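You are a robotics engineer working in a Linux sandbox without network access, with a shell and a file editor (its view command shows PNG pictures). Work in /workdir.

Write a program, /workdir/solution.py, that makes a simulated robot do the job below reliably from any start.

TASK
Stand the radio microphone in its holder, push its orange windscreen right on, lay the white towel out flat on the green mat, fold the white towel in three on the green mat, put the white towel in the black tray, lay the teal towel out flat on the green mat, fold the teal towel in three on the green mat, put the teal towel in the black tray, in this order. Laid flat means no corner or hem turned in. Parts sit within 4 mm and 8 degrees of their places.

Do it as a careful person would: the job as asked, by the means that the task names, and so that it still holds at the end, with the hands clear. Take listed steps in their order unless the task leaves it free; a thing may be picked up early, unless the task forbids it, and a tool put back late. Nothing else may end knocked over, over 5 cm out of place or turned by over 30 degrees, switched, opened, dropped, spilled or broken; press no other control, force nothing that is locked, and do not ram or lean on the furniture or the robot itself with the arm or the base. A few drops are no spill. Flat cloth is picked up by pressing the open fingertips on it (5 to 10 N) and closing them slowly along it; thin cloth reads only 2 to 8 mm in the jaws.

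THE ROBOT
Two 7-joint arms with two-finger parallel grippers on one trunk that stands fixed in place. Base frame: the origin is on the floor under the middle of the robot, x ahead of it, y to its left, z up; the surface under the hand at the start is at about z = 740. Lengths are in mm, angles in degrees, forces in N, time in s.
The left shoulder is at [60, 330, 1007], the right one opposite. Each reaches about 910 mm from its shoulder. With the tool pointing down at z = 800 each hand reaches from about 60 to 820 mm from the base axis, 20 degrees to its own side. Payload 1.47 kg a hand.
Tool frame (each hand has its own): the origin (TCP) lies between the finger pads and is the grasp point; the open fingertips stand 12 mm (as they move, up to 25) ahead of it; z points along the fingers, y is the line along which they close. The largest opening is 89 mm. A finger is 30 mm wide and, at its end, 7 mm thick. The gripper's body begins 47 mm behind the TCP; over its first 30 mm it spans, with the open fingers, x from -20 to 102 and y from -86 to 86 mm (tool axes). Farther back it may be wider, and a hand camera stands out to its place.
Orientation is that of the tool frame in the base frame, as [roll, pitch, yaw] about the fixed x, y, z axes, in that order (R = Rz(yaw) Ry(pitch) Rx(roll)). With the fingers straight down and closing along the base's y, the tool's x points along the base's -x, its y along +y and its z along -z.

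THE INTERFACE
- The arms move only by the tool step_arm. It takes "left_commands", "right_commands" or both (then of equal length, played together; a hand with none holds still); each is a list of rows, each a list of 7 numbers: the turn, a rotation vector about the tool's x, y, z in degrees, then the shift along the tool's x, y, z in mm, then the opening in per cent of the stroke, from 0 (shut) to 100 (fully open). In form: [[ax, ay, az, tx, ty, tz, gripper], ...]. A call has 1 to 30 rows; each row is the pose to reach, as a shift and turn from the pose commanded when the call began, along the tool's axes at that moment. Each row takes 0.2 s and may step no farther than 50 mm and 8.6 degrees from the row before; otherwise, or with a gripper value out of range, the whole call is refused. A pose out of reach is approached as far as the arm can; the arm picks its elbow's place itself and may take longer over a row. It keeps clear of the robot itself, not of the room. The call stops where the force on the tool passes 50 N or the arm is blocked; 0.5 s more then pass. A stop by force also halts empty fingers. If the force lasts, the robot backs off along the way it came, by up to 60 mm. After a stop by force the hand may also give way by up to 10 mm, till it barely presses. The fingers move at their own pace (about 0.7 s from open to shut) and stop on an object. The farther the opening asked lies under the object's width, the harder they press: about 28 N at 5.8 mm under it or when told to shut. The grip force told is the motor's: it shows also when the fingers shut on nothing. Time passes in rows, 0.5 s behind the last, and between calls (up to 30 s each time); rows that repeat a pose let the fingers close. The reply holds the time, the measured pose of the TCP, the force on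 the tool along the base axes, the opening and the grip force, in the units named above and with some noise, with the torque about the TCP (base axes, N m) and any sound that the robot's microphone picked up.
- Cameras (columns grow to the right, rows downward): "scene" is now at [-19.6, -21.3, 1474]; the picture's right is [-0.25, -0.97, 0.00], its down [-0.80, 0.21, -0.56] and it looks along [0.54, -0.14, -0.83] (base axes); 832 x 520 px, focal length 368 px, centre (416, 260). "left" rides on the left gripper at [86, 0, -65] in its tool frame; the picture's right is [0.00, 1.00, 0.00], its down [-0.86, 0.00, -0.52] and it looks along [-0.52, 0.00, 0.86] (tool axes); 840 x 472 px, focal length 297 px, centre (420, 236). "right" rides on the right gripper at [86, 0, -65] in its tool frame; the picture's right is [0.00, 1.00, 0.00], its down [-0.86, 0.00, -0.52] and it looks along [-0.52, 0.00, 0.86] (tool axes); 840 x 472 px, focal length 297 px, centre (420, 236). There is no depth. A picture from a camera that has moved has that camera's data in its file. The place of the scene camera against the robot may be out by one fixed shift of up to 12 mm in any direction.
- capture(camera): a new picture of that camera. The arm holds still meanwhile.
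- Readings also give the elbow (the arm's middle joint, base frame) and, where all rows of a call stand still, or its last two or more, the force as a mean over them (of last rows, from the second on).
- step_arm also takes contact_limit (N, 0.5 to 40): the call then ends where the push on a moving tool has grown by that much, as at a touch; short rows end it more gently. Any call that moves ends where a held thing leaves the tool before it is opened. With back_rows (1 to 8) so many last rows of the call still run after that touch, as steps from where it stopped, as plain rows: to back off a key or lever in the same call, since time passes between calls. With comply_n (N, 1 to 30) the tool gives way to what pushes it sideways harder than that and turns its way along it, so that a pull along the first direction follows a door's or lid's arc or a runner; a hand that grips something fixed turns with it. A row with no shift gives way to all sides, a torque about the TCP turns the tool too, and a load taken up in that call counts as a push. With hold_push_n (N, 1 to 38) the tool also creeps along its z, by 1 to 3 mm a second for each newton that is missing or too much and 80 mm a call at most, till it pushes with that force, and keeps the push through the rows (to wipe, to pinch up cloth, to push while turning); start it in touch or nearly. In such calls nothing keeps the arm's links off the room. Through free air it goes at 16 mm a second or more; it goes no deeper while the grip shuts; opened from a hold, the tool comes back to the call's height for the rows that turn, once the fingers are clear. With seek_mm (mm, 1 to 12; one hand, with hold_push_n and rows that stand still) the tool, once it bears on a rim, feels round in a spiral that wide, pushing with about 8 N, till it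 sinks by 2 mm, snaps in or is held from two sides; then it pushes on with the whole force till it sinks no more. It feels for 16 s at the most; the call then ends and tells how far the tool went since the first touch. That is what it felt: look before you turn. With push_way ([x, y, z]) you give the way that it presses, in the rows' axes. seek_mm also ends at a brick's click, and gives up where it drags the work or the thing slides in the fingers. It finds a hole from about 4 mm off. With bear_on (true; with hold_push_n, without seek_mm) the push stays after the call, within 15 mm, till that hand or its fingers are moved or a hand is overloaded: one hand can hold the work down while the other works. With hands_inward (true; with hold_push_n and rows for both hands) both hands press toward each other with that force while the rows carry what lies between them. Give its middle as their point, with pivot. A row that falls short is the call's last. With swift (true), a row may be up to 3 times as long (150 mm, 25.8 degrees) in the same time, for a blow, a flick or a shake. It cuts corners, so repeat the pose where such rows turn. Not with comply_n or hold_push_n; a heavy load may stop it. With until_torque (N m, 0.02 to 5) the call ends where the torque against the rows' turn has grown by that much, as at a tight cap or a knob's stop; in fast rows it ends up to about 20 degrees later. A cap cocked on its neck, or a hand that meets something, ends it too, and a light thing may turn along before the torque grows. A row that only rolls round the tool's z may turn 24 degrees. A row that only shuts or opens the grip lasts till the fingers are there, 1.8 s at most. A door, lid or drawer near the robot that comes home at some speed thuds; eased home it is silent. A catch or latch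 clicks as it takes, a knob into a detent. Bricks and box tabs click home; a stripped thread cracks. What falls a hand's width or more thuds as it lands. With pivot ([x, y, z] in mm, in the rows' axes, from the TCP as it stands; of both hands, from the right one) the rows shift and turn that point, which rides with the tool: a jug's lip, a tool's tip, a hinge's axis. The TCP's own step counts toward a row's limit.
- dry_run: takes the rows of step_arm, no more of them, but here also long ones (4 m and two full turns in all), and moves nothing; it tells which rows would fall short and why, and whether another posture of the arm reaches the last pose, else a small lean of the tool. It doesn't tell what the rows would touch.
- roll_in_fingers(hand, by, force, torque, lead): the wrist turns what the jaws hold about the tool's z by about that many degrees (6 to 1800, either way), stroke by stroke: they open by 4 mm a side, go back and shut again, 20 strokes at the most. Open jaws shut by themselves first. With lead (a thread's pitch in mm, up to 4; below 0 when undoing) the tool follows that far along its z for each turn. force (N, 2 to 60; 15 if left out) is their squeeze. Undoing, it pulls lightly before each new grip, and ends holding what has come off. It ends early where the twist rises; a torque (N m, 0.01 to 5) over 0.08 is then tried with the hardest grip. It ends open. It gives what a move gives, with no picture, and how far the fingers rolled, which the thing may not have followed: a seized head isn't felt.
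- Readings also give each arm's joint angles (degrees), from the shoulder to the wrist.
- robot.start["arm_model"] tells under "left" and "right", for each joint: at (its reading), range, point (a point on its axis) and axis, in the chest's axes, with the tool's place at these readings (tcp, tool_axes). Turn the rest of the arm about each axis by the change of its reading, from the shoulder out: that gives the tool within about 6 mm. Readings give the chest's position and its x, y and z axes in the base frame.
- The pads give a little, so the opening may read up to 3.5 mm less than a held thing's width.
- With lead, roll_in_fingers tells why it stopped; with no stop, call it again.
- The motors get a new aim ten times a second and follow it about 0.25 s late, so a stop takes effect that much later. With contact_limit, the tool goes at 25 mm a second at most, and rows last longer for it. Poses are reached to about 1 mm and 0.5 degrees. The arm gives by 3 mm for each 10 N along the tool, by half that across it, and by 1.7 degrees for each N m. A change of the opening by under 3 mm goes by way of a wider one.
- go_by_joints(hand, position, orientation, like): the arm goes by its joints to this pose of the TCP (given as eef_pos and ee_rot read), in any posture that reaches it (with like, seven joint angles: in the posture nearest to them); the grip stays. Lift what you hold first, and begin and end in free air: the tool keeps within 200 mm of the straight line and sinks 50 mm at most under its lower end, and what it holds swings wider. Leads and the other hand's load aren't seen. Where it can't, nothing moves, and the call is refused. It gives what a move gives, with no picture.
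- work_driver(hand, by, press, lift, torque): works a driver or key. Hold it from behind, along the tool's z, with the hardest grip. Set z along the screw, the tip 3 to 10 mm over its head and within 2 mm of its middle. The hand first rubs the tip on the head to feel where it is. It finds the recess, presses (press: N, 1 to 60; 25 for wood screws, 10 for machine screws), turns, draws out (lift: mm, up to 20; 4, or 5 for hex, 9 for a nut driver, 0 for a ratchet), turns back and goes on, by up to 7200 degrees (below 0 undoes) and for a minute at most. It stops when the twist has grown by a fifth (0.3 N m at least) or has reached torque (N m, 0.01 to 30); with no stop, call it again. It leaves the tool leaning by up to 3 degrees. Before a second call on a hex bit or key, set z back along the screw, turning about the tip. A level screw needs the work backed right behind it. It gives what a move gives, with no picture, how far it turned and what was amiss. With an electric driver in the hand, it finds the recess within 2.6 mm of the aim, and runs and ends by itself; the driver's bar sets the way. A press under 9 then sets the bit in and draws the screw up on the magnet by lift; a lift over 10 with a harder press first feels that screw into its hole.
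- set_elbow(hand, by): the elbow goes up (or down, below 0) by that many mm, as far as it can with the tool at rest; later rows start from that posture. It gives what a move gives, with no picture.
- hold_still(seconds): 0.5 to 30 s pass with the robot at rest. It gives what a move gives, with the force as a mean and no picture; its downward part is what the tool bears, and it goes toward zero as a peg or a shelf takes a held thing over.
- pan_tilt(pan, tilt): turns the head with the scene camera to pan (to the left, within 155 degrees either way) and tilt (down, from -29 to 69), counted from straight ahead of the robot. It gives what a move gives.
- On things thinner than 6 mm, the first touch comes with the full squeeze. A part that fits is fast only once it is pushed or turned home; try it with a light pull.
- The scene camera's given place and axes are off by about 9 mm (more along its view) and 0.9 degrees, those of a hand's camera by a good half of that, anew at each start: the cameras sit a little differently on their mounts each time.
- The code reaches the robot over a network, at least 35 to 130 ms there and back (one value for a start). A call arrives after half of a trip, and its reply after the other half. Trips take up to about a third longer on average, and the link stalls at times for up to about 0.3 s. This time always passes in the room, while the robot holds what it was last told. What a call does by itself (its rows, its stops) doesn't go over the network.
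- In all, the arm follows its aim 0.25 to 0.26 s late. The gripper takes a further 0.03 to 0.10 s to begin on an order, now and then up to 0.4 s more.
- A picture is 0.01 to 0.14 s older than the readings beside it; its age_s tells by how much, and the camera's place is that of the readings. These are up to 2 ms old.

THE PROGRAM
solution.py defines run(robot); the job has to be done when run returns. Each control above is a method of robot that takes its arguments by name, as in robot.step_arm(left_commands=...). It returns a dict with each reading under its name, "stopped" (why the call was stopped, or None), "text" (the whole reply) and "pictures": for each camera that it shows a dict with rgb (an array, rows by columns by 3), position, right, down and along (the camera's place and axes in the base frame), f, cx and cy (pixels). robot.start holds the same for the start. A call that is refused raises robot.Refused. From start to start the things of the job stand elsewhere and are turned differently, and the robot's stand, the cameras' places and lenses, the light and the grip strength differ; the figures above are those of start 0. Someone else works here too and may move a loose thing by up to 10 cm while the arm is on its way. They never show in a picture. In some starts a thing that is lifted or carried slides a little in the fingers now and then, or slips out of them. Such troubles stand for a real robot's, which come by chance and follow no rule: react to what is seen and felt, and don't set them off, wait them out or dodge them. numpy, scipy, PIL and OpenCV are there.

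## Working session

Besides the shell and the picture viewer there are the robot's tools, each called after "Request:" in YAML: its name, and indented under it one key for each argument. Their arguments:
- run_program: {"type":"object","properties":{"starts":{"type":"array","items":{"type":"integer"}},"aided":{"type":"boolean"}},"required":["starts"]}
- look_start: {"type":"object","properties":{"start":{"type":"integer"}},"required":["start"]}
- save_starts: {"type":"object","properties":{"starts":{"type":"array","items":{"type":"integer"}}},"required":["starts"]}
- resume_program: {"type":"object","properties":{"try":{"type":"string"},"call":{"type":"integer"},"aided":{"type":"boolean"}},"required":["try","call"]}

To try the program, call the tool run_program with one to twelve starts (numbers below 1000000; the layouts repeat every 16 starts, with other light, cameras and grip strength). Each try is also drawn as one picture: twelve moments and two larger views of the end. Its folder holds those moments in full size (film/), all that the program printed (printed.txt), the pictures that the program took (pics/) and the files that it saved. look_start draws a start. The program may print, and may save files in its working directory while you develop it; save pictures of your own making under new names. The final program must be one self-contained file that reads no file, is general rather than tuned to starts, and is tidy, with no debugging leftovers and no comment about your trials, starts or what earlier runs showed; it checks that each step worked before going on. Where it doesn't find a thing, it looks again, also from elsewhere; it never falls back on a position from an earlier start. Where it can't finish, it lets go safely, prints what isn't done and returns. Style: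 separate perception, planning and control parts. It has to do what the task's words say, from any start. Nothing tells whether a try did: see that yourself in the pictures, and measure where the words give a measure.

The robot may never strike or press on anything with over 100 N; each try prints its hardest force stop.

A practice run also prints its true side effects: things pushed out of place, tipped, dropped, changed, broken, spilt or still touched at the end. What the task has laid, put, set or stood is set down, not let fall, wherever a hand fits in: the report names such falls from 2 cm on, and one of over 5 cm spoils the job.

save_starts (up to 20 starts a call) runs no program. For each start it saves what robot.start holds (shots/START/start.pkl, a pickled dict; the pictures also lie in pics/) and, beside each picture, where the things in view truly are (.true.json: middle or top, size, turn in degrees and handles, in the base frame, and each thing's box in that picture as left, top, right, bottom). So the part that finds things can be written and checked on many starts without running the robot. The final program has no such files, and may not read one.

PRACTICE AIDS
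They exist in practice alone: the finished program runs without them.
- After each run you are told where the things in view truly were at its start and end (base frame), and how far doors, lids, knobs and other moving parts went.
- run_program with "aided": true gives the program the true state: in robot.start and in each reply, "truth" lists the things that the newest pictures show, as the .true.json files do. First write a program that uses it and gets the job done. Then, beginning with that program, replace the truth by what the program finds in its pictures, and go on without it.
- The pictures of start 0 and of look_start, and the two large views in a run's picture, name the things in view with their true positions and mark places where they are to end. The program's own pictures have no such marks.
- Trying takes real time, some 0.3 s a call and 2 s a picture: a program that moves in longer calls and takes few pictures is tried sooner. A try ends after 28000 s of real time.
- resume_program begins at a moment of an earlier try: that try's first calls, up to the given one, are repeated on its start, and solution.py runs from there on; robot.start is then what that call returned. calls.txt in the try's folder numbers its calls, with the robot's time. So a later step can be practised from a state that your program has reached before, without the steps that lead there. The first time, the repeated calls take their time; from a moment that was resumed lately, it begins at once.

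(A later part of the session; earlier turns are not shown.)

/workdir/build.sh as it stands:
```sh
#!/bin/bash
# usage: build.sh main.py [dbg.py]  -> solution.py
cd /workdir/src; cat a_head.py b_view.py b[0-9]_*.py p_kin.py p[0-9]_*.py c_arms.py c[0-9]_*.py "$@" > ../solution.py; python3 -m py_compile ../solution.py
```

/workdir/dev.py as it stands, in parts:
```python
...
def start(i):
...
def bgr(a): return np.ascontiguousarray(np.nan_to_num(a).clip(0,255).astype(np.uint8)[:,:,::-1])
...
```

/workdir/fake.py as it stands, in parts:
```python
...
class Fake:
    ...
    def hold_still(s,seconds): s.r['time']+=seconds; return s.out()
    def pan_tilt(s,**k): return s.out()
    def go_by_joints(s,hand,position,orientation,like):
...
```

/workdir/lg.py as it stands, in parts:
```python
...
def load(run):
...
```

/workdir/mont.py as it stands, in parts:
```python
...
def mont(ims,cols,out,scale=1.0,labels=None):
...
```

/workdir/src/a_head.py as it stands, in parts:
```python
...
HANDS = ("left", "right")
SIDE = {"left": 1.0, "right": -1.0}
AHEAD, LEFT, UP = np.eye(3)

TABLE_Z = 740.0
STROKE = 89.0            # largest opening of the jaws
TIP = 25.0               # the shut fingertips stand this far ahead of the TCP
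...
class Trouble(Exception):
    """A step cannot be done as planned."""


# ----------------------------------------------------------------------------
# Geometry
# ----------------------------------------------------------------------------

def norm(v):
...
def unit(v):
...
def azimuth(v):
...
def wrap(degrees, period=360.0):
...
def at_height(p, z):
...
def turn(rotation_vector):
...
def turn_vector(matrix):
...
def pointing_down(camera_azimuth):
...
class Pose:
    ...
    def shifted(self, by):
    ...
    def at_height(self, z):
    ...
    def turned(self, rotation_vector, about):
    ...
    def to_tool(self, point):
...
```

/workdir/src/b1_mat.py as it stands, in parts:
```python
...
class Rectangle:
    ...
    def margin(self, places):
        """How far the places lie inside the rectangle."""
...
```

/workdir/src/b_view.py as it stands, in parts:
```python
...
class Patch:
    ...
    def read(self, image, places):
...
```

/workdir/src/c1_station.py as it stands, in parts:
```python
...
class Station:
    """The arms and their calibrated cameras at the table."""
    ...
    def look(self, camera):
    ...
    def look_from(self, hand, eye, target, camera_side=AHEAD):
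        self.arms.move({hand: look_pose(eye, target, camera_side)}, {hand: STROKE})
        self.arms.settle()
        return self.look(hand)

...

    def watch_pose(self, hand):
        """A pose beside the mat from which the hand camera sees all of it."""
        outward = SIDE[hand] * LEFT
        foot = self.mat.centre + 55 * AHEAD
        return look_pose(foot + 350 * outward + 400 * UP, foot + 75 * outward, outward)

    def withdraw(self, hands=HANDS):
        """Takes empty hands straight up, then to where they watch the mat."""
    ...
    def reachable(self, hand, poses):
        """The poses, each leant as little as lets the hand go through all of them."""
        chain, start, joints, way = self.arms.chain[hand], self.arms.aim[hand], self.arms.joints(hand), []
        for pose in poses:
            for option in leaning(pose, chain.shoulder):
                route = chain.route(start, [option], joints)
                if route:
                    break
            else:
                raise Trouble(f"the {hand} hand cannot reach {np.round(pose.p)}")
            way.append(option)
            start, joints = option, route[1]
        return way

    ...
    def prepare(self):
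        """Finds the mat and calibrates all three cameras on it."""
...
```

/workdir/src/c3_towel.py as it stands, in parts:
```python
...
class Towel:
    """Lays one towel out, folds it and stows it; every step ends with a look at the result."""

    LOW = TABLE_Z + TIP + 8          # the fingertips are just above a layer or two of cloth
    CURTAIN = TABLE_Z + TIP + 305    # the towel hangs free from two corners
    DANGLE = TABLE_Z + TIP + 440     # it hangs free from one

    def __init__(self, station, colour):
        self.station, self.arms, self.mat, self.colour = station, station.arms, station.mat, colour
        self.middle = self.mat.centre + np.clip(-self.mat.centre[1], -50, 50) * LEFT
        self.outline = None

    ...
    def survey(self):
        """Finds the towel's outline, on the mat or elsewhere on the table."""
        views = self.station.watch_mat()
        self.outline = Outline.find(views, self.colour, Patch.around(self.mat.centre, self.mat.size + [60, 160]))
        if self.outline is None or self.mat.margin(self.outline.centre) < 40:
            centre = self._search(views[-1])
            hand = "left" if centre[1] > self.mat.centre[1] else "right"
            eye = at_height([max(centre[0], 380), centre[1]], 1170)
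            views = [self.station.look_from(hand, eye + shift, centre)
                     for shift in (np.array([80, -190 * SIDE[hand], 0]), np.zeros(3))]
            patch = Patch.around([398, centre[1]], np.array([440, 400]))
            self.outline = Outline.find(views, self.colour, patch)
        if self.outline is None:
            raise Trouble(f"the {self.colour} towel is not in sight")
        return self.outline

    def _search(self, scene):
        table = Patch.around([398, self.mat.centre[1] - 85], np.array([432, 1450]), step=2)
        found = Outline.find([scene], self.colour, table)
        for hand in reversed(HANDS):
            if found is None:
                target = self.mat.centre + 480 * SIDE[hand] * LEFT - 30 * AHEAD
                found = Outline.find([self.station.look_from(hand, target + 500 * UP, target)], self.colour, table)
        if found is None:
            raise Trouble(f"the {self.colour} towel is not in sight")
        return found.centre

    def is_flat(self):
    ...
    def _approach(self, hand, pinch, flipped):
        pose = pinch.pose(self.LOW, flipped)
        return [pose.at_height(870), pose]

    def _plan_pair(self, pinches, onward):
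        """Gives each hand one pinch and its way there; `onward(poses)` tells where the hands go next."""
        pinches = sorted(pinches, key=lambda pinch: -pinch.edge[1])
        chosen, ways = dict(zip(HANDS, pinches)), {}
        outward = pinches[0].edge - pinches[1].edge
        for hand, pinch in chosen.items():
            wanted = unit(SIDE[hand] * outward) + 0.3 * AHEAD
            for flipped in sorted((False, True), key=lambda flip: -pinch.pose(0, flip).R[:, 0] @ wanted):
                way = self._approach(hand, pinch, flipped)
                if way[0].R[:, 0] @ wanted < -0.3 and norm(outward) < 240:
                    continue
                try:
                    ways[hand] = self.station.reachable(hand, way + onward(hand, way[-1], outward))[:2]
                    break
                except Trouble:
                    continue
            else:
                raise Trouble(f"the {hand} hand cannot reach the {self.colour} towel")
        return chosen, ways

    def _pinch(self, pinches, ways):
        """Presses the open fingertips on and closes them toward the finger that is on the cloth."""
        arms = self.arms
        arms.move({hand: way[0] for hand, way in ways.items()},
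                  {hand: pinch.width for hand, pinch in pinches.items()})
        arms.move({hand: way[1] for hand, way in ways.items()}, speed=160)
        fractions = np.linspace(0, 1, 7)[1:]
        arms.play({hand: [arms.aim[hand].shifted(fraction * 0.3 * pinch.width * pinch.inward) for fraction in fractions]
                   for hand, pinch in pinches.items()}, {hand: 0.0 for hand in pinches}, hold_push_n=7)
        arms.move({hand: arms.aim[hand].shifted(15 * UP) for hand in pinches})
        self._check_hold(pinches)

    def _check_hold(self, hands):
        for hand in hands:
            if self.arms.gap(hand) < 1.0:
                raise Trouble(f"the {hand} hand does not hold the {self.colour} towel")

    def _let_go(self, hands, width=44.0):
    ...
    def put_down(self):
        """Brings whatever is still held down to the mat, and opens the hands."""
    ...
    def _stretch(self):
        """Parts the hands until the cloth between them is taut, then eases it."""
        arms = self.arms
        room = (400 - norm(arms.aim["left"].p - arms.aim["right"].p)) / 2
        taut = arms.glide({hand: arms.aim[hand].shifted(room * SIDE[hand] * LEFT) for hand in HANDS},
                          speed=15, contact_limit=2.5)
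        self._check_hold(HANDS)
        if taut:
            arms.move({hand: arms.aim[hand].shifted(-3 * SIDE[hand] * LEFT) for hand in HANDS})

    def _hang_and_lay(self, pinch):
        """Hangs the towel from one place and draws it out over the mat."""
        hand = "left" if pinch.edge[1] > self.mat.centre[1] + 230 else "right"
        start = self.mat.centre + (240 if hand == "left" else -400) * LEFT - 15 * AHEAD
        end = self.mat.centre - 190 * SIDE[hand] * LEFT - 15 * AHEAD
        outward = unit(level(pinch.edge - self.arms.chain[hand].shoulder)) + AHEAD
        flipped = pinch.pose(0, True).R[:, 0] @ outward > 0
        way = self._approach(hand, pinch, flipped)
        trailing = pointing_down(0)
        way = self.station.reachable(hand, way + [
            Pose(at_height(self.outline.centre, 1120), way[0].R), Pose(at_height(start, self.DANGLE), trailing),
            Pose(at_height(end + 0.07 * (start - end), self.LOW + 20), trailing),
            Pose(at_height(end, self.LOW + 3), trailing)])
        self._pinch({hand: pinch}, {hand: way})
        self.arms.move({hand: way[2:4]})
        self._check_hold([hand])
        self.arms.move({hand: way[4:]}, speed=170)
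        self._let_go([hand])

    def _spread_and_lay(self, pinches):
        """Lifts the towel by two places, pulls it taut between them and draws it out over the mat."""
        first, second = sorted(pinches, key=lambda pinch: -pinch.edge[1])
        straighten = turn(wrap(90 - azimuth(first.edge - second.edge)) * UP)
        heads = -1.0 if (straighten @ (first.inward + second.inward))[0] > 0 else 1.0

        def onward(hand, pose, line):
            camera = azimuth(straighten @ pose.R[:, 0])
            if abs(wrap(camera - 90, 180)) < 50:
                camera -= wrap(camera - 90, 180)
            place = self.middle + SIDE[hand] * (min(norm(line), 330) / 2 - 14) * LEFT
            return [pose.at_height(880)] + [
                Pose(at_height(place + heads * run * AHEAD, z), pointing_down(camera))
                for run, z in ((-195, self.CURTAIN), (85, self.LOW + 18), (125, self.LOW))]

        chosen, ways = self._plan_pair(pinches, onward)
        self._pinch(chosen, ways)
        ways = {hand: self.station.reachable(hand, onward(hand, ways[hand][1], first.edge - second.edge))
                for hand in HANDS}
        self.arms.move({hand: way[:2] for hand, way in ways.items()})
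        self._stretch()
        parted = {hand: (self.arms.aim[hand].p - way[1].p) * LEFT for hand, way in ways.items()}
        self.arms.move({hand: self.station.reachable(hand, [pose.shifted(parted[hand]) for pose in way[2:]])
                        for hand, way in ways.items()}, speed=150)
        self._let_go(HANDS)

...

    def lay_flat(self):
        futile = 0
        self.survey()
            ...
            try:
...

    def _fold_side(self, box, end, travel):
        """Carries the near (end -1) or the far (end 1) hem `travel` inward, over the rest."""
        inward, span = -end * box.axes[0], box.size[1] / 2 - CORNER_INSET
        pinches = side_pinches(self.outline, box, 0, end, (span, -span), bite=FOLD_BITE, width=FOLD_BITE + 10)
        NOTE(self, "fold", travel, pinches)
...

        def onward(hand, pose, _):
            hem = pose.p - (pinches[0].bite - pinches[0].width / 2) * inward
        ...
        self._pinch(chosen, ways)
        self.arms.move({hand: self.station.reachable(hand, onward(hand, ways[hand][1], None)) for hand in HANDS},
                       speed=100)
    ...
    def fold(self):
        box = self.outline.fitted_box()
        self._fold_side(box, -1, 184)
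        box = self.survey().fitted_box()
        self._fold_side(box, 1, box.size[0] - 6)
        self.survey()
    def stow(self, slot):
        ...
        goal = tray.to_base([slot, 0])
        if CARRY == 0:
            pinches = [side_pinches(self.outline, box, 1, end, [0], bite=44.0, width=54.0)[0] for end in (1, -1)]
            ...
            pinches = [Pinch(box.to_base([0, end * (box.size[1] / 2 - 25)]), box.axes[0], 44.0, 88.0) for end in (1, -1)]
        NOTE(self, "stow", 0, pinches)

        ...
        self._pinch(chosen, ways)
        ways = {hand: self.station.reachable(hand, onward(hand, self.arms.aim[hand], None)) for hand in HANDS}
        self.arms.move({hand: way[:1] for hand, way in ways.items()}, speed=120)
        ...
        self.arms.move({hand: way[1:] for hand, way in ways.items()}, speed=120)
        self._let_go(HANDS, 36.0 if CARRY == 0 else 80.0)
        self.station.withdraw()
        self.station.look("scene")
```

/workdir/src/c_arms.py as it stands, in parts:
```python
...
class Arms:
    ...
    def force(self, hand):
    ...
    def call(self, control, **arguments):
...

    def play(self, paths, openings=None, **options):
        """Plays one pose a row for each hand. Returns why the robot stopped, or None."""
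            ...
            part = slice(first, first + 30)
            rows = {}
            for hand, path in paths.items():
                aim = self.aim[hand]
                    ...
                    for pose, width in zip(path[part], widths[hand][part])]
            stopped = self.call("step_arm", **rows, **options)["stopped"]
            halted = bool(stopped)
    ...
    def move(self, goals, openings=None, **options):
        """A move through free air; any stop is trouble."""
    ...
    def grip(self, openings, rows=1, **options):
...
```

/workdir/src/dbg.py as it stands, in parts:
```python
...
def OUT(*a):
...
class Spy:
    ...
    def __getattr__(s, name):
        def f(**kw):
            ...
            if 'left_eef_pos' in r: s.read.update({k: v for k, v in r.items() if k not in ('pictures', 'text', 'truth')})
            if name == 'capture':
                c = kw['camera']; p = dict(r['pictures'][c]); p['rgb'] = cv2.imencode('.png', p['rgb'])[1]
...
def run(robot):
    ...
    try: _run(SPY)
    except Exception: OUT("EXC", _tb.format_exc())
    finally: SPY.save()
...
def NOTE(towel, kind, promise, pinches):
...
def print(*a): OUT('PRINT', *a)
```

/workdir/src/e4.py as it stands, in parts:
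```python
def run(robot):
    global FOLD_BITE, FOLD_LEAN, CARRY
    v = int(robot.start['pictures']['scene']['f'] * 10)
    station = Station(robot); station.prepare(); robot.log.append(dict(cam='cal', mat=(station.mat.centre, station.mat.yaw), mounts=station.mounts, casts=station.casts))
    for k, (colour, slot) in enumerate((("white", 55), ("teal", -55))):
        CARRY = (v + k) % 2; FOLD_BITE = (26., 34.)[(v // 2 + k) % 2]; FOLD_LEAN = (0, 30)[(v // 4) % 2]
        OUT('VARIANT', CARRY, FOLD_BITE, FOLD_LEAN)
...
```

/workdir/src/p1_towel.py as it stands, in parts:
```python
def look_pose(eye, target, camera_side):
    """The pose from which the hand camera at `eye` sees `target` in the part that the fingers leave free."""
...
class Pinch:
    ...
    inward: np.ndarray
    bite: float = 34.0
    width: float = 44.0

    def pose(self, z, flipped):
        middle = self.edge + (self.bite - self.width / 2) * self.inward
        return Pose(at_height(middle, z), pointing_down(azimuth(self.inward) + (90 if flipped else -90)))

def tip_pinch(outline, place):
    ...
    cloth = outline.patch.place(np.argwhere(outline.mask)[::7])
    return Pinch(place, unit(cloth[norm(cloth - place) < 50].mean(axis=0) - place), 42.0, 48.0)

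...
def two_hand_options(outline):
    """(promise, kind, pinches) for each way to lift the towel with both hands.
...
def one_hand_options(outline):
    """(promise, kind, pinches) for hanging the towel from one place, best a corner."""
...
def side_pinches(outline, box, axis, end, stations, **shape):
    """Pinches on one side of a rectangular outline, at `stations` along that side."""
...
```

View /workdir/tmp/a.png

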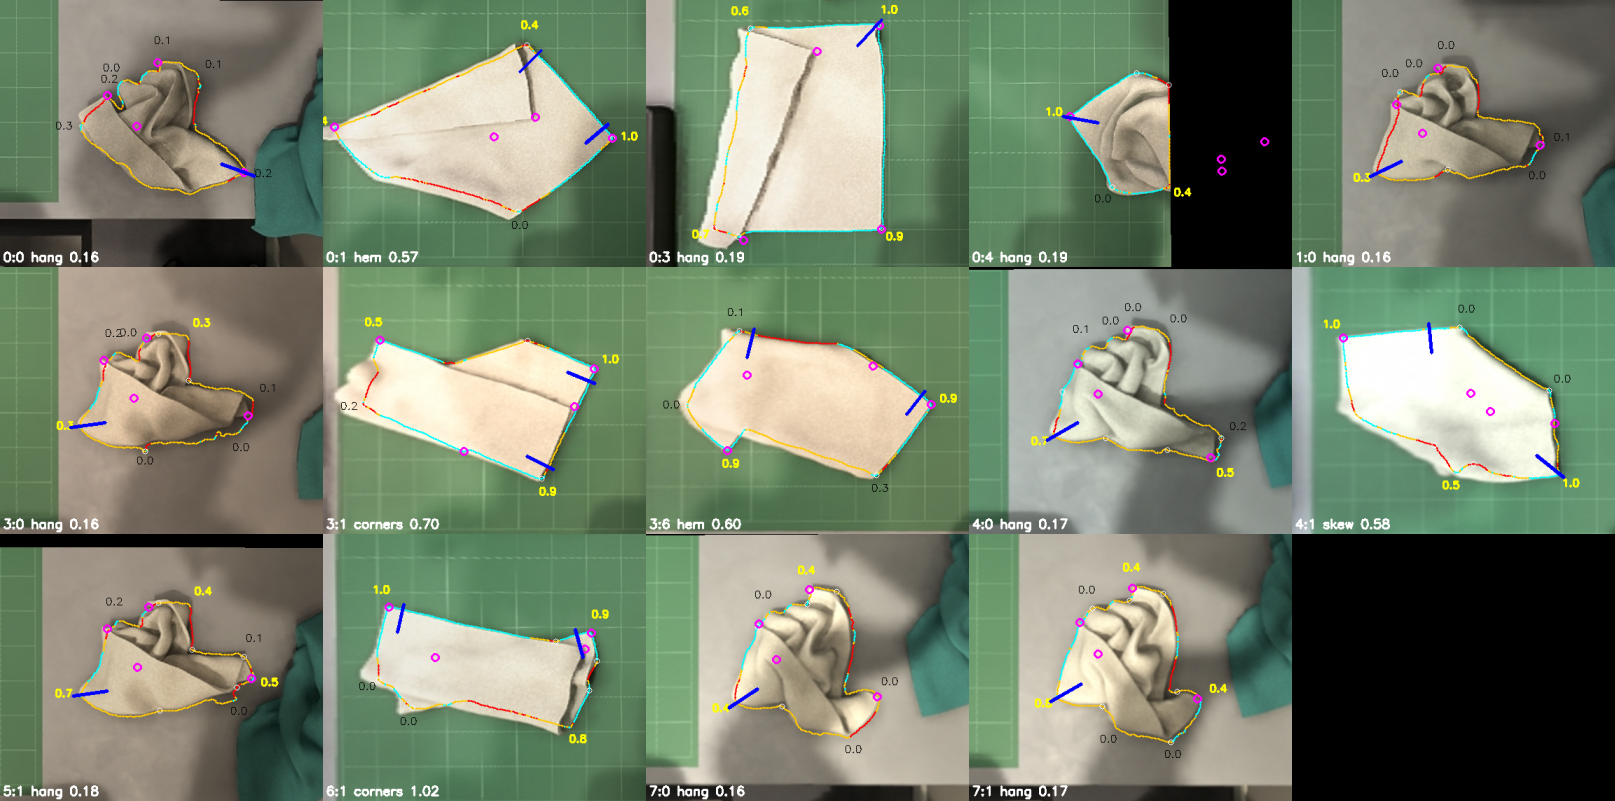

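```bash
cd /workdir && python3 - <<'E'
s=open('src/c_arms.py').read()
old=s[s.index("            rows = {}\n"):s.index("            stopped = self.call(\"step_arm\"")]
s=s.replace(old,'''            rows = {hand + "_commands": self._rows(hand, path[part], widths[hand][part])
                    for hand, path in paths.items()}
''')
s=s.replace('''    def play(self, paths''','''    def _rows(self, hand, poses, widths):
        aim = self.aim[hand]
        return [np.r_[turn_vector(aim.R.T @ pose.R), aim.to_tool(pose.p), min(100, 100 * width / STROKE)].tolist()
                for pose, width in zip(poses, widths)]

    def would_meet(self, goals, openings):
        """Whether the arms would be in each other's way, going through these poses."""
        rows = {hand + "_commands": self._rows(hand, way, [openings[hand]] * len(way)) for hand, way in goals.items()}
        try:
            return "the other arm" in self.robot.dry_run(**rows)["text"]
        except self.robot.Refused:
            return False

    def play(self, paths''')
open('src/c_arms.py','w').write(s)

s=open('src/c1_station.py').read()
s=s.replace('''    def watch_pose(''','''    def make_room_for(self, hand):
        """Takes the other, empty hand out to its side."""
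        other = OTHER[hand]
        aside = Pose(np.array([400.0, self.mat.centre[1] + 560 * SIDE[other], 1060]), self.watch_pose(other).R)
        if norm(self.arms.aim[other].p - aside.p) > 10:
            self.arms.move({other: aside}, speed=240)

    def watch_pose(''')
s=s.replace('''        self.arms.move({hand: look_pose(eye''','''        self.make_room_for(hand)
        self.arms.move({hand: look_pose(eye''')
open('src/c1_station.py','w').write(s)
s=open('src/a_head.py').read()
s=s.replace('SIDE = {"left": 1.0, "right": -1.0}\n','SIDE = {"left": 1.0, "right": -1.0}\nOTHER = {"left": "right", "right": "left"}\n')
open('src/a_head.py','w').write(s)

s=open('src/p1_towel.py').read()
s=s.replace("bite: float = 34.0\n    width: float = 44.0","bite: float = 38.0\n    width: float = 42.0").replace("42.0, 48.0","48.0, 48.0")
open('src/p1_towel.py','w').write(s)

s=open('src/c3_towel.py').read()
s=s.replace("self.colour, Patch","self.colour, self.mat, Patch").replace("self.colour, patch","self.colour, self.mat, patch").replace("self.colour, table","self.colour, self.mat, table")
s=s.replace("if self.outline is None or self.mat.margin(self.outline.centre) < 40:","if self.outline is None or self.mat.margin(self.outline.places).min() < -70:")
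s=s.replace('hand = "left" if centre[1] > self.mat.centre[1] else "right"','hand = "left" if centre[1] > 100 else "right"')
old=s[s.index("    def _plan_pair"):s.index("    def _check_hold")]
new='''    def _plan_pair(self, pinches, onward):
        """The ways of the left and the right hand to their pinches; `onward` tells where they go next."""
        ways, line = {}, pinches["left"].edge - pinches["right"].edge
        for hand, pinch in pinches.items():
            wanted = unit(SIDE[hand] * line) + 0.3 * AHEAD
            for flipped in sorted((False, True), key=lambda flip: -pinch.pose(0, flip).R[:, 0] @ wanted):
                way = self._approach(hand, pinch, flipped)
                try:
                    ways[hand] = self.station.reachable(hand, way + onward(hand, way[-1]))[:2]
                    break
                except Trouble:
                    continue
            else:
                raise Trouble(f"the {hand} hand cannot reach the {self.colour} towel")
        if self.arms.would_meet(ways, {hand: pinch.width for hand, pinch in pinches.items()}):
            raise Trouble("the arms would be in each other's way")
        return ways

    def _pinch(self, pinches, ways):
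        """Presses the open fingertips on the cloth and closes them slowly along it."""
        arms = self.arms
        widths = {hand: pinch.width for hand, pinch in pinches.items()}
        arms.move({hand: way[0] for hand, way in ways.items()}, widths)
        arms.move({hand: way[1] for hand, way in ways.items()}, speed=140)
        for _ in range(4):
            arms.grip(widths, rows=2, hold_push_n=7)
            if all(arms.force(hand)[2] > 3 for hand in pinches):
                break
        arms.grip(dict.fromkeys(pinches, 0.0), rows=5, hold_push_n=7)
        arms.move({hand: arms.aim[hand].shifted(15 * UP) for hand in pinches})
        self._check_hold(pinches)

'''
s=s.replace(old,new)
s=s.replace("LOW = TABLE_Z + TIP + 8 ","LOW = TABLE_Z + TIP + 7 ")
s=s.replace('''        self._pinch({hand: pinch}, {hand: way})''','''        self.station.make_room_for(hand)
        self._pinch({hand: pinch}, {hand: way})''')
old=s[s.index("    def _spread_and_lay"):s.index("        self.arms.move({hand: way[:2] for hand, way in ways.items()})")]
new='''    def _spread_and_lay(self, pinches):
        """Lifts the towel by two places, pulls it taut between them and draws it out over the mat."""
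        line = pinches["left"].edge - pinches["right"].edge
        straighten = turn(wrap(90 - azimuth(line)) * UP)
        heads = -1.0 if (straighten @ sum(pinch.inward for pinch in pinches.values()))[0] > 0 else 1.0

        def onward(hand, pose):
            camera = azimuth(straighten @ pose.R[:, 0])
            if abs(wrap(camera - 90, 180)) < 50:
                camera -= wrap(camera - 90, 180)
            place = self.middle + SIDE[hand] * np.clip(norm(line) / 2 - 14, 70, 150) * LEFT
            return [pose.at_height(880)] + [
                Pose(at_height(place + heads * run * AHEAD, z), pointing_down(camera))
                for run, z in ((-195, self.CURTAIN), (85, self.LOW + 18), (125, self.LOW))]

        ways = self._plan_pair(pinches, onward)
        self._pinch(pinches, ways)
        ways = {hand: self.station.reachable(hand, onward(hand, ways[hand][1])) for hand in HANDS}
'''
s=s.replace(old,new)
old=s[s.index("    def lay_flat"):s.index("    def _fold_side")]
new='''    def _open_further(self, failed, stuck):
        """Carries out the most promising lift that the arms can make and that has not just failed."""
        options = list(one_hand_options(self.outline))
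        if self.mat.margin(self.outline.centre) > 40:
            options += [option for option in two_hand_options(self.outline) if option[0] > (0.85 if stuck else 0.2)]
        for promise, kind, pinches in sorted(options, key=lambda option: -option[0]):
            places = np.array([pinch.pose(0, False).p for pinch in pinches])
            repeats = sum(len(old) == len(places) and norm(old.mean(axis=0) - places.mean(axis=0)) < 20 for old in failed)
            if places[:, 0].min() < 200 or repeats >= 2:
                continue
            NOTE(self, kind, promise, pinches)
            for order in itertools.permutations(sorted(pinches, key=lambda pinch: -pinch.edge[1])):
                if order[0].edge[1] < order[-1].edge[1] - 60:
                    continue
                try:
                    if kind == "hang":
                        self._hang_and_lay(order[0])
                    else:
                        self._spread_and_lay(dict(zip(HANDS, order)))
                    failed.clear()
                    return kind
                except OutOfReach as trouble:
                    print("skip", trouble)
                    self.put_down()
                except Trouble as trouble:
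                    print(f"Laying out the {self.colour} towel: {trouble}; trying again.")
                    failed.append(places)
                    self.put_down()
                    return None
        raise Trouble(f"no hand can take the {self.colour} towel")

    def lay_flat(self):
        futile, failed = 0, []
        self.survey()
        for _ in range(8):
            if self.is_flat():
                return
            before = self.outline.coverage
            kind = self._open_further(failed, stuck=futile >= 2)
            gain = self.survey().coverage - before
            if kind:
                futile = 0 if kind == "hang" or gain > 0.05 or self.outline.coverage > 0.8 else futile + 1
        raise Trouble(f"the {self.colour} towel would not lie flat")

'''
s=s.replace(old,new)
s=s.replace('raise Trouble(f"the {hand} hand cannot reach','raise OutOfReach(f"the {hand} hand cannot reach').replace('raise Trouble("the arms would','raise OutOfReach("the arms would')
s=s.replace("def onward(hand, pose, _):","def onward(hand, pose):").replace("[1], None))","[1]))").replace("aim[hand], None))","aim[hand]))")
s=s.replace("""        chosen, ways = self._plan_pair(pinches, onward)
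""","""        chosen = dict(zip(HANDS, pinches))
        ways = self._plan_pair(chosen, onward)
""")
s=s.replace("width=FOLD_BITE + 10","width=FOLD_BITE + 4")
s=s.replace("""        self._check_hold(HANDS)
        self._let_go(HANDS, 30.0)""","""        self._check_hold(HANDS)
        self.station.look("right")
        self._let_go(HANDS, 30.0)
        self.station.look("right")""")
open('src/c3_towel.py','w').write(s)
s=open('src/c1_station.py').read()
s=s.replace('raise Trouble(f"the {hand} hand cannot reach','raise OutOfReach(f"the {hand} hand cannot reach')
open('src/c1_station.py','w').write(s)
s=open('src/a_head.py').read()
s=s.replace('''as planned."""
''','''as planned."""


class OutOfReach(Trouble):
    """The arms cannot take the planned way."""
''')
open('src/a_head.py','w').write(s)
s=open('src/dbg.py').read()
s=s.replace("            if name == 'capture':","            if name == 'dry_run': OUT('#%d dry' % s.n, r['text'][:150])\n            elif name == 'capture':")
s=s.replace('OUT("EXC", _tb.format_exc())','OUT("EXC", " < ".join("%s:%d" % (f.name, f.lineno) for f in _tb.extract_tb(__import__("sys").exc_info()[2])[::-1]), _tb.format_exc().splitlines()[-1])')
open('src/dbg.py','w').write(s)
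s=open('src/e4.py').read()
s=s.replace("(26., 34.)","(30., 38.)")
open('src/e4.py','w').write(s)
open('src/e4b.py','w').write(s.replace(', ("teal", -55))',',)'))
E
./build.sh e4.py dbg.py; sed -i "s/    def pan_tilt/    def dry_run(s,**k): return dict(text='every row is in reach',stopped=None)\n    def pan_tilt/" fake.py;  python3 fake.py 0 -170 2>&1 | tail; grep -v '^#' tmp/trace.txt | cut -c1-100 | tail -4; ./build.sh e4b.py dbg.py; sed -i "s/views = \[View(hand, self.robot.start\[\"pictures\"\]\[hand\]) for hand in HANDS\]/views = [View(camera, picture) for camera, picture in self.robot.start[\"pictures\"].items() if camera in HANDS]/" src/c1_station.py; sed -i "s/int(robot.start\['pictures'\]\['scene'\]\['f'\] \* 10)/int(robot.robot.start['pictures']['scene']['f'] * 10)/" src/e4.py src/e4b.py; ./build.sh e4b.py dbg.py
```

```text
>> teal fold 184.00 cov 0.95 box [292.9 290.3] dev 1 [] None None
>> teal fold 187.98 cov 0.63 box [194. 290.] dev 2 [] None None
>> teal stow 0.00 cov 0.31 box [ 94.7 290.1] dev 1 [] None None
>> teal end 0.00 cov 0.31 box [ 94.7 290.1] dev 1 [] None None
```

Request:
resume_program:
  try: "005_start6"
  call: 61
  aided: true

```text
start 6: the program ran to its end; ended at 177 s after 69 calls; force stops 0; side effects: none; picture: runs/007_start6/film.png
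truly, at the start (base frame, mm): microphone holder middle [754.0, -240.0, 775.0], turned -63.0 degrees; radio microphone middle [663.0, -122.0, 764.0], turned 177.0 degrees; foam windscreen middle [738.0, -16.0, 777.0], turned -113.0 degrees; white towel middle [307.0, -516.0, 762.0], its own corners [[413.0, -522.0, 764.0], [316.0, -483.0, 742.0], [370.0, -459.0, 758.0], [222.0, -644.0, 743.0]], 28% lying open; green mat top [425.0, -120.0, 740.0], turned 90.0 degrees; stage tray top [355.0, 379.0, 744.0], turned -88.0 degrees; teal towel middle [458.0, -805.0, 755.0], its own corners [[551.0, -833.0, 743.0], [471.0, -783.0, 743.0], [287.0, -739.0, 743.0], [471.0, -947.0, 753.0]], 46% lying open; black tray middle [355.0, 379.0, 752.0], turned -88.0 degrees
truly, at the end (base frame, mm): microphone holder middle [754.0, -240.0, 775.0], turned -63.0 degrees; radio microphone middle [663.0, -122.0, 764.0], turned 177.0 degrees; foam windscreen middle [738.0, -16.0, 777.0], turned -113.0 degrees; white towel middle [395.0, 379.0, 761.0], its own corners [[420.0, 232.0, 767.0], [416.0, 526.0, 766.0], [362.0, 526.0, 754.0], [362.0, 232.0, 775.0]], 24% lying open; green mat top [425.0, -120.0, 740.0], turned 90.0 degrees; stage tray top [355.0, 379.0, 744.0], turned -88.0 degrees; teal towel middle [458.0, -805.0, 755.0], its own corners [[551.0, -833.0, 743.0], [471.0, -783.0, 743.0], [287.0, -739.0, 743.0], [471.0, -947.0, 753.0]], 46% lying open
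```

```bash
cd /workdir; d=$(ls -d runs/007*); grep -v '^#' $d/trace.txt | cut -c1-300; python3 - <<'E'
from dev import *
L=[e for e in load('007_start6') if e['cam']=='right'][3:]
mont([bgr(e['pic']['rgb'])[0:400,120:720] for e in L],3,'tmp/a.png',0.85,[e['n'] for e in L])
E
```

```text
VARIANT 1 30.0 0
>> white fold 184.00 cov 0.99 box [297.  298.4] dev 4 [[267, -204, 745], [279, 94, 743], [574, 81, 743], [561, -212, 746]] 1.0 747.0
>> white fold 189.25 cov 0.65 box [195.2 298.9] dev 2 [[455, -208, 752], [465, 90, 753], [562, 83, 743], [544, -216, 746]] 0.67 755.0
>> white stow 0.00 cov 0.31 box [ 92.2 296.6] dev 5 [[451, -202, 765], [455, 89, 761], [385, 93, 767], [381, -203, 757]] 0.32 772.0
>> white end 0.00 cov 0.31 box [ 92.2 296.6] dev 5 [[420, 232, 767], [416, 526, 766], [362, 526, 754], [362, 232, 775]] 0.24 786.0
```

View /workdir/tmp/a.png

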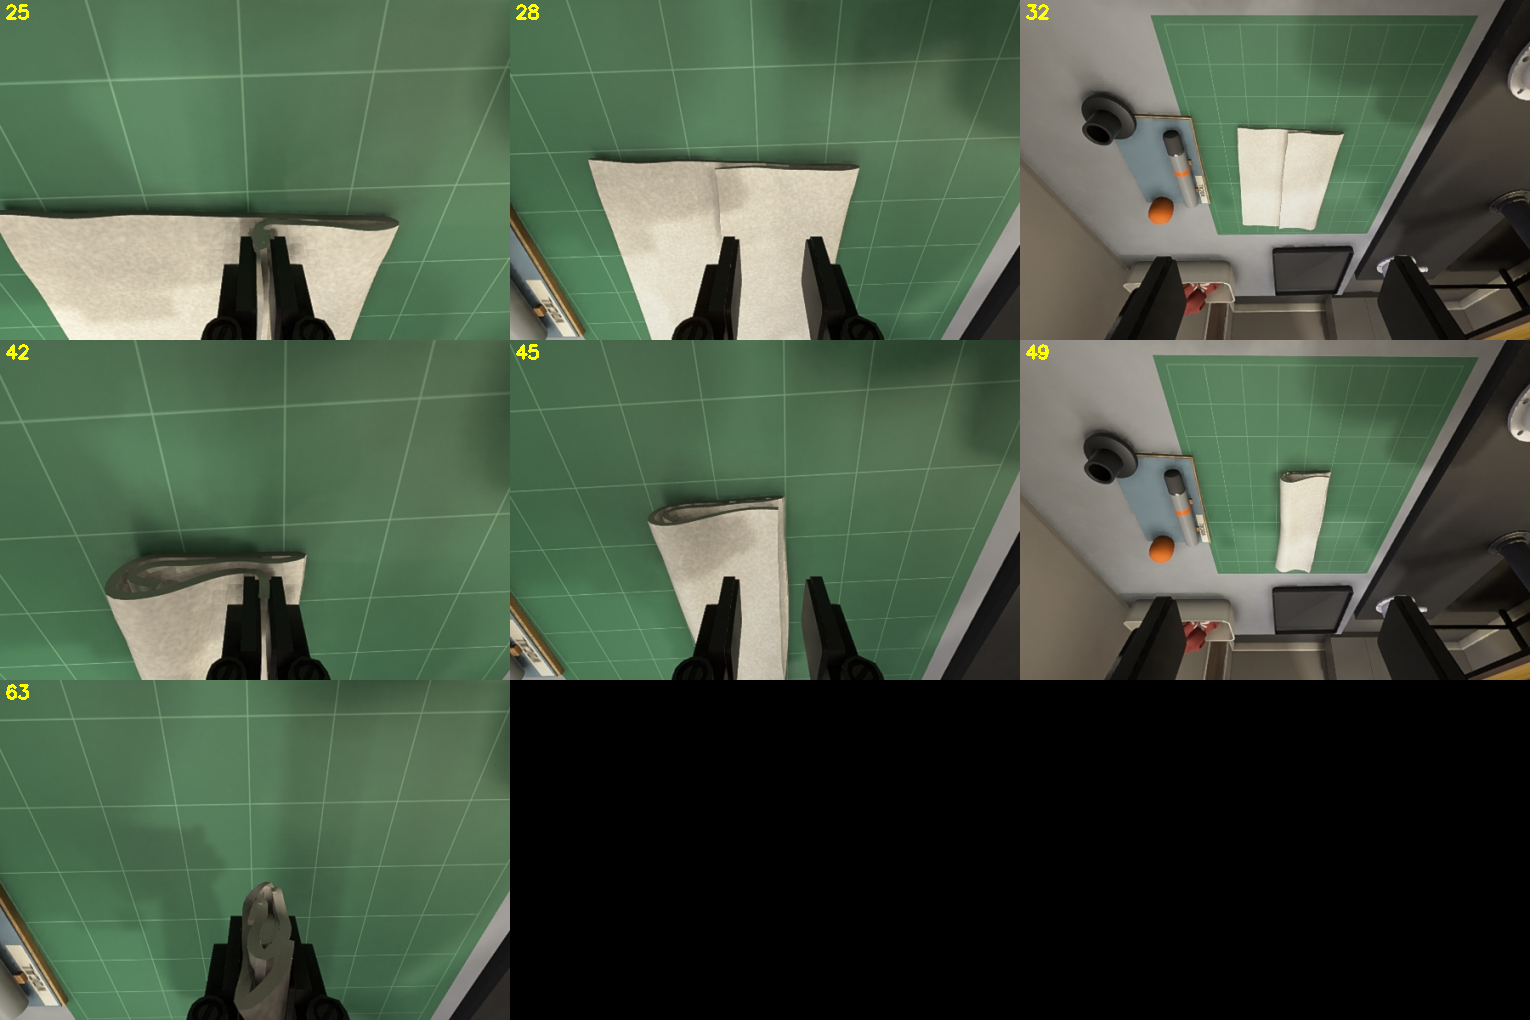

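View /workdir/runs/007_start6/film.png

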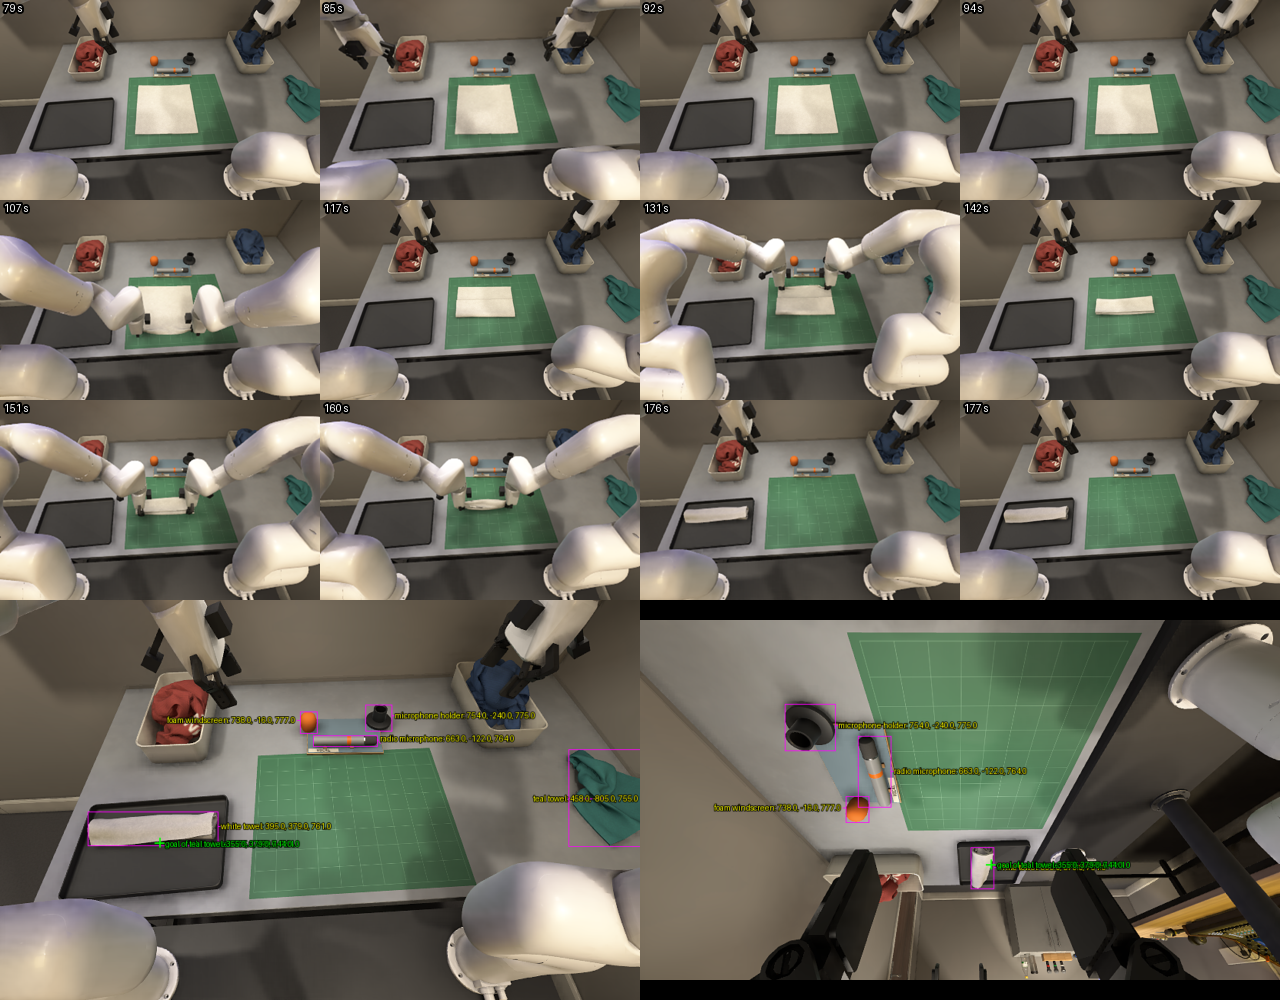

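```bash
cd /workdir && python3 - <<'E'
s=open('src/p1_towel.py').read()
s=s.replace('''    width: float = 42.0
''','''    width: float = 42.0
    dip: float = 0.0         # degrees by which the outer finger stands lower
''')
s=s.replace('''        return Pose(at_height(middle, z), pointing_down(azimuth(self.inward) + (90 if flipped else -90)))''','''        pose = Pose(at_height(middle, z), pointing_down(azimuth(self.inward) + (90 if flipped else -90)))
        return pose.turned(self.dip * np.cross(self.inward, UP), pose.tip)''')
open('src/p1_towel.py','w').write(s)
s=open('src/c3_towel.py').read()
old=s[s.index("        if CARRY == 0:"):s.index('        NOTE(self, "stow"')]
s=s.replace(old,'''        shape = [dict(bite=48., width=54., dip=8.), dict(bite=78., width=70.), dict(bite=60., width=66.), dict(bite=36., width=44., dip=14.)][CARRY]
        pinches = [side_pinches(self.outline, box, 1, end, [0], **shape)[0] for end in (1, -1)]
''')
s=s.replace("self._let_go(HANDS, 36.0 if CARRY == 0 else 80.0)","self._let_go(HANDS, 50.0)")
s=s.replace("self._fold_side(box, -1, 184)","self._fold_side(box, -1, 186 - FOLD_BITE / 2)").replace("box.size[0] - 6)","box.size[0] + 5 - FOLD_BITE / 2)")
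s=s.replace('''        self.station.withdraw()
        self.station.look("scene")''','''        self.station.withdraw()
        self.station.look_from("left", goal + [60, -200, 230], goal, -LEFT)''')
s=s.replace("return [pose.at_height(870), pose]","return [pose.at_height(870), pose.shifted(0.4 * pinch.dip * UP)]")
open('src/c3_towel.py','w').write(s)
E
cat > src/e4.py <<'E'
def run(robot):
    global FOLD_BITE, FOLD_LEAN, CARRY
    v = int(robot.robot.start['pictures']['scene']['f'] * 10)
    station = Station(robot); station.prepare(); robot.log.append(dict(cam='cal', mat=(station.mat.centre, station.mat.yaw), mounts=station.mounts, casts=station.casts))
    try:
        h = np.array(robot.seen['microphone holder']['centre']); w = np.array(robot.seen['foam windscreen']['centre']); m = (h + w) / 2
        for eye, t in (([600, h[1] - 90, 960], h), ([720, h[1] + 30, 1000], h + [-50, 50, 0]), ([620, w[1] - 100, 960], w), ([580, w[1] + 30, 960], m)):
            station.look_from('right', np.array(eye), t)
    except Trouble as t: OUT('look', t)
    for k, (colour, slot) in enumerate((("white", 55), ("teal", -55))):
        CARRY = (v + k) % 4; FOLD_BITE = (30., 38.)[(v // 4 + k) % 2]; FOLD_LEAN = 0
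        OUT('VARIANT', CARRY, FOLD_BITE, FOLD_LEAN)
        towel = Towel(station, colour)
        towel.lay_flat(); towel.fold(); towel.stow(slot); NOTE(towel, 'end', 0, [])
E
cat > sm.py <<'E'
import sys,glob,re
for d in sorted(glob.glob('runs/'+sys.argv[1]+'*'),key=lambda d:int(d.split('start')[1])):
    L=open(d+'/trace.txt').read().splitlines(); o=[]
    for l in L:
        if l.startswith('>>'):
            w=l.split(); o.append('%s%s(%s)'%(w[2],'' if float(w[3])>2 or float(w[3])==0 else w[3][1:],w[-2])+(' '+re.search(r'box (\[.*?\] dev \d+)',l)[1] if w[2] in('fold','stow') else ''))
        elif not l.startswith('#'): o.append('{'+l.replace('PRINT ','').replace('Laying out the ','').replace('; trying again.','').replace('; the commanded pose is now the measured one','')[:int(sys.argv[2]) if len(sys.argv)>2 else 200]+'}')
    t=[m[1] for l in L if (m:=re.search(r' t=(\d+/\d+)',l))]
    print(d[5:],t[-1] if t else '',' '.join(o))
E
./build.sh e4.py dbg.py; python3 -c "
import json;print([t for t in json.load(open('shots/0/pics/000_scene.true.json'))['things'] if 'mic' in t['name'] or 'wind' in t['name']])"
```

```text
[{'name': 'microphone holder', 'centre': [769.0, -274.0, 775.0], 'size': [80.0, 80.0, 52.0], 'yaw': 33.0, 'tilt': 0, 'foot_top_z': [749.0, 801.0], 'box': [420, 142, 447, 171]}, {'name': 'radio microphone', 'centre': [673.0, -230.0, 764.0], 'size': [30.0, 30.0, 190.0], 'yaw': -163.0, 'tilt': 90, 'foot_top_z': [748.0, 780.0], 'box': [395, 166, 459, 201]}, {'name': 'foam windscreen', 'centre': [780.0, -15.0, 768.0], 'size': [51.0, 51.0, 57.0], 'yaw': -12.0, 'tilt': 0, 'foot_top_z': [740.0, 797.0], 'box': [334, 158, 353, 182]}]
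```

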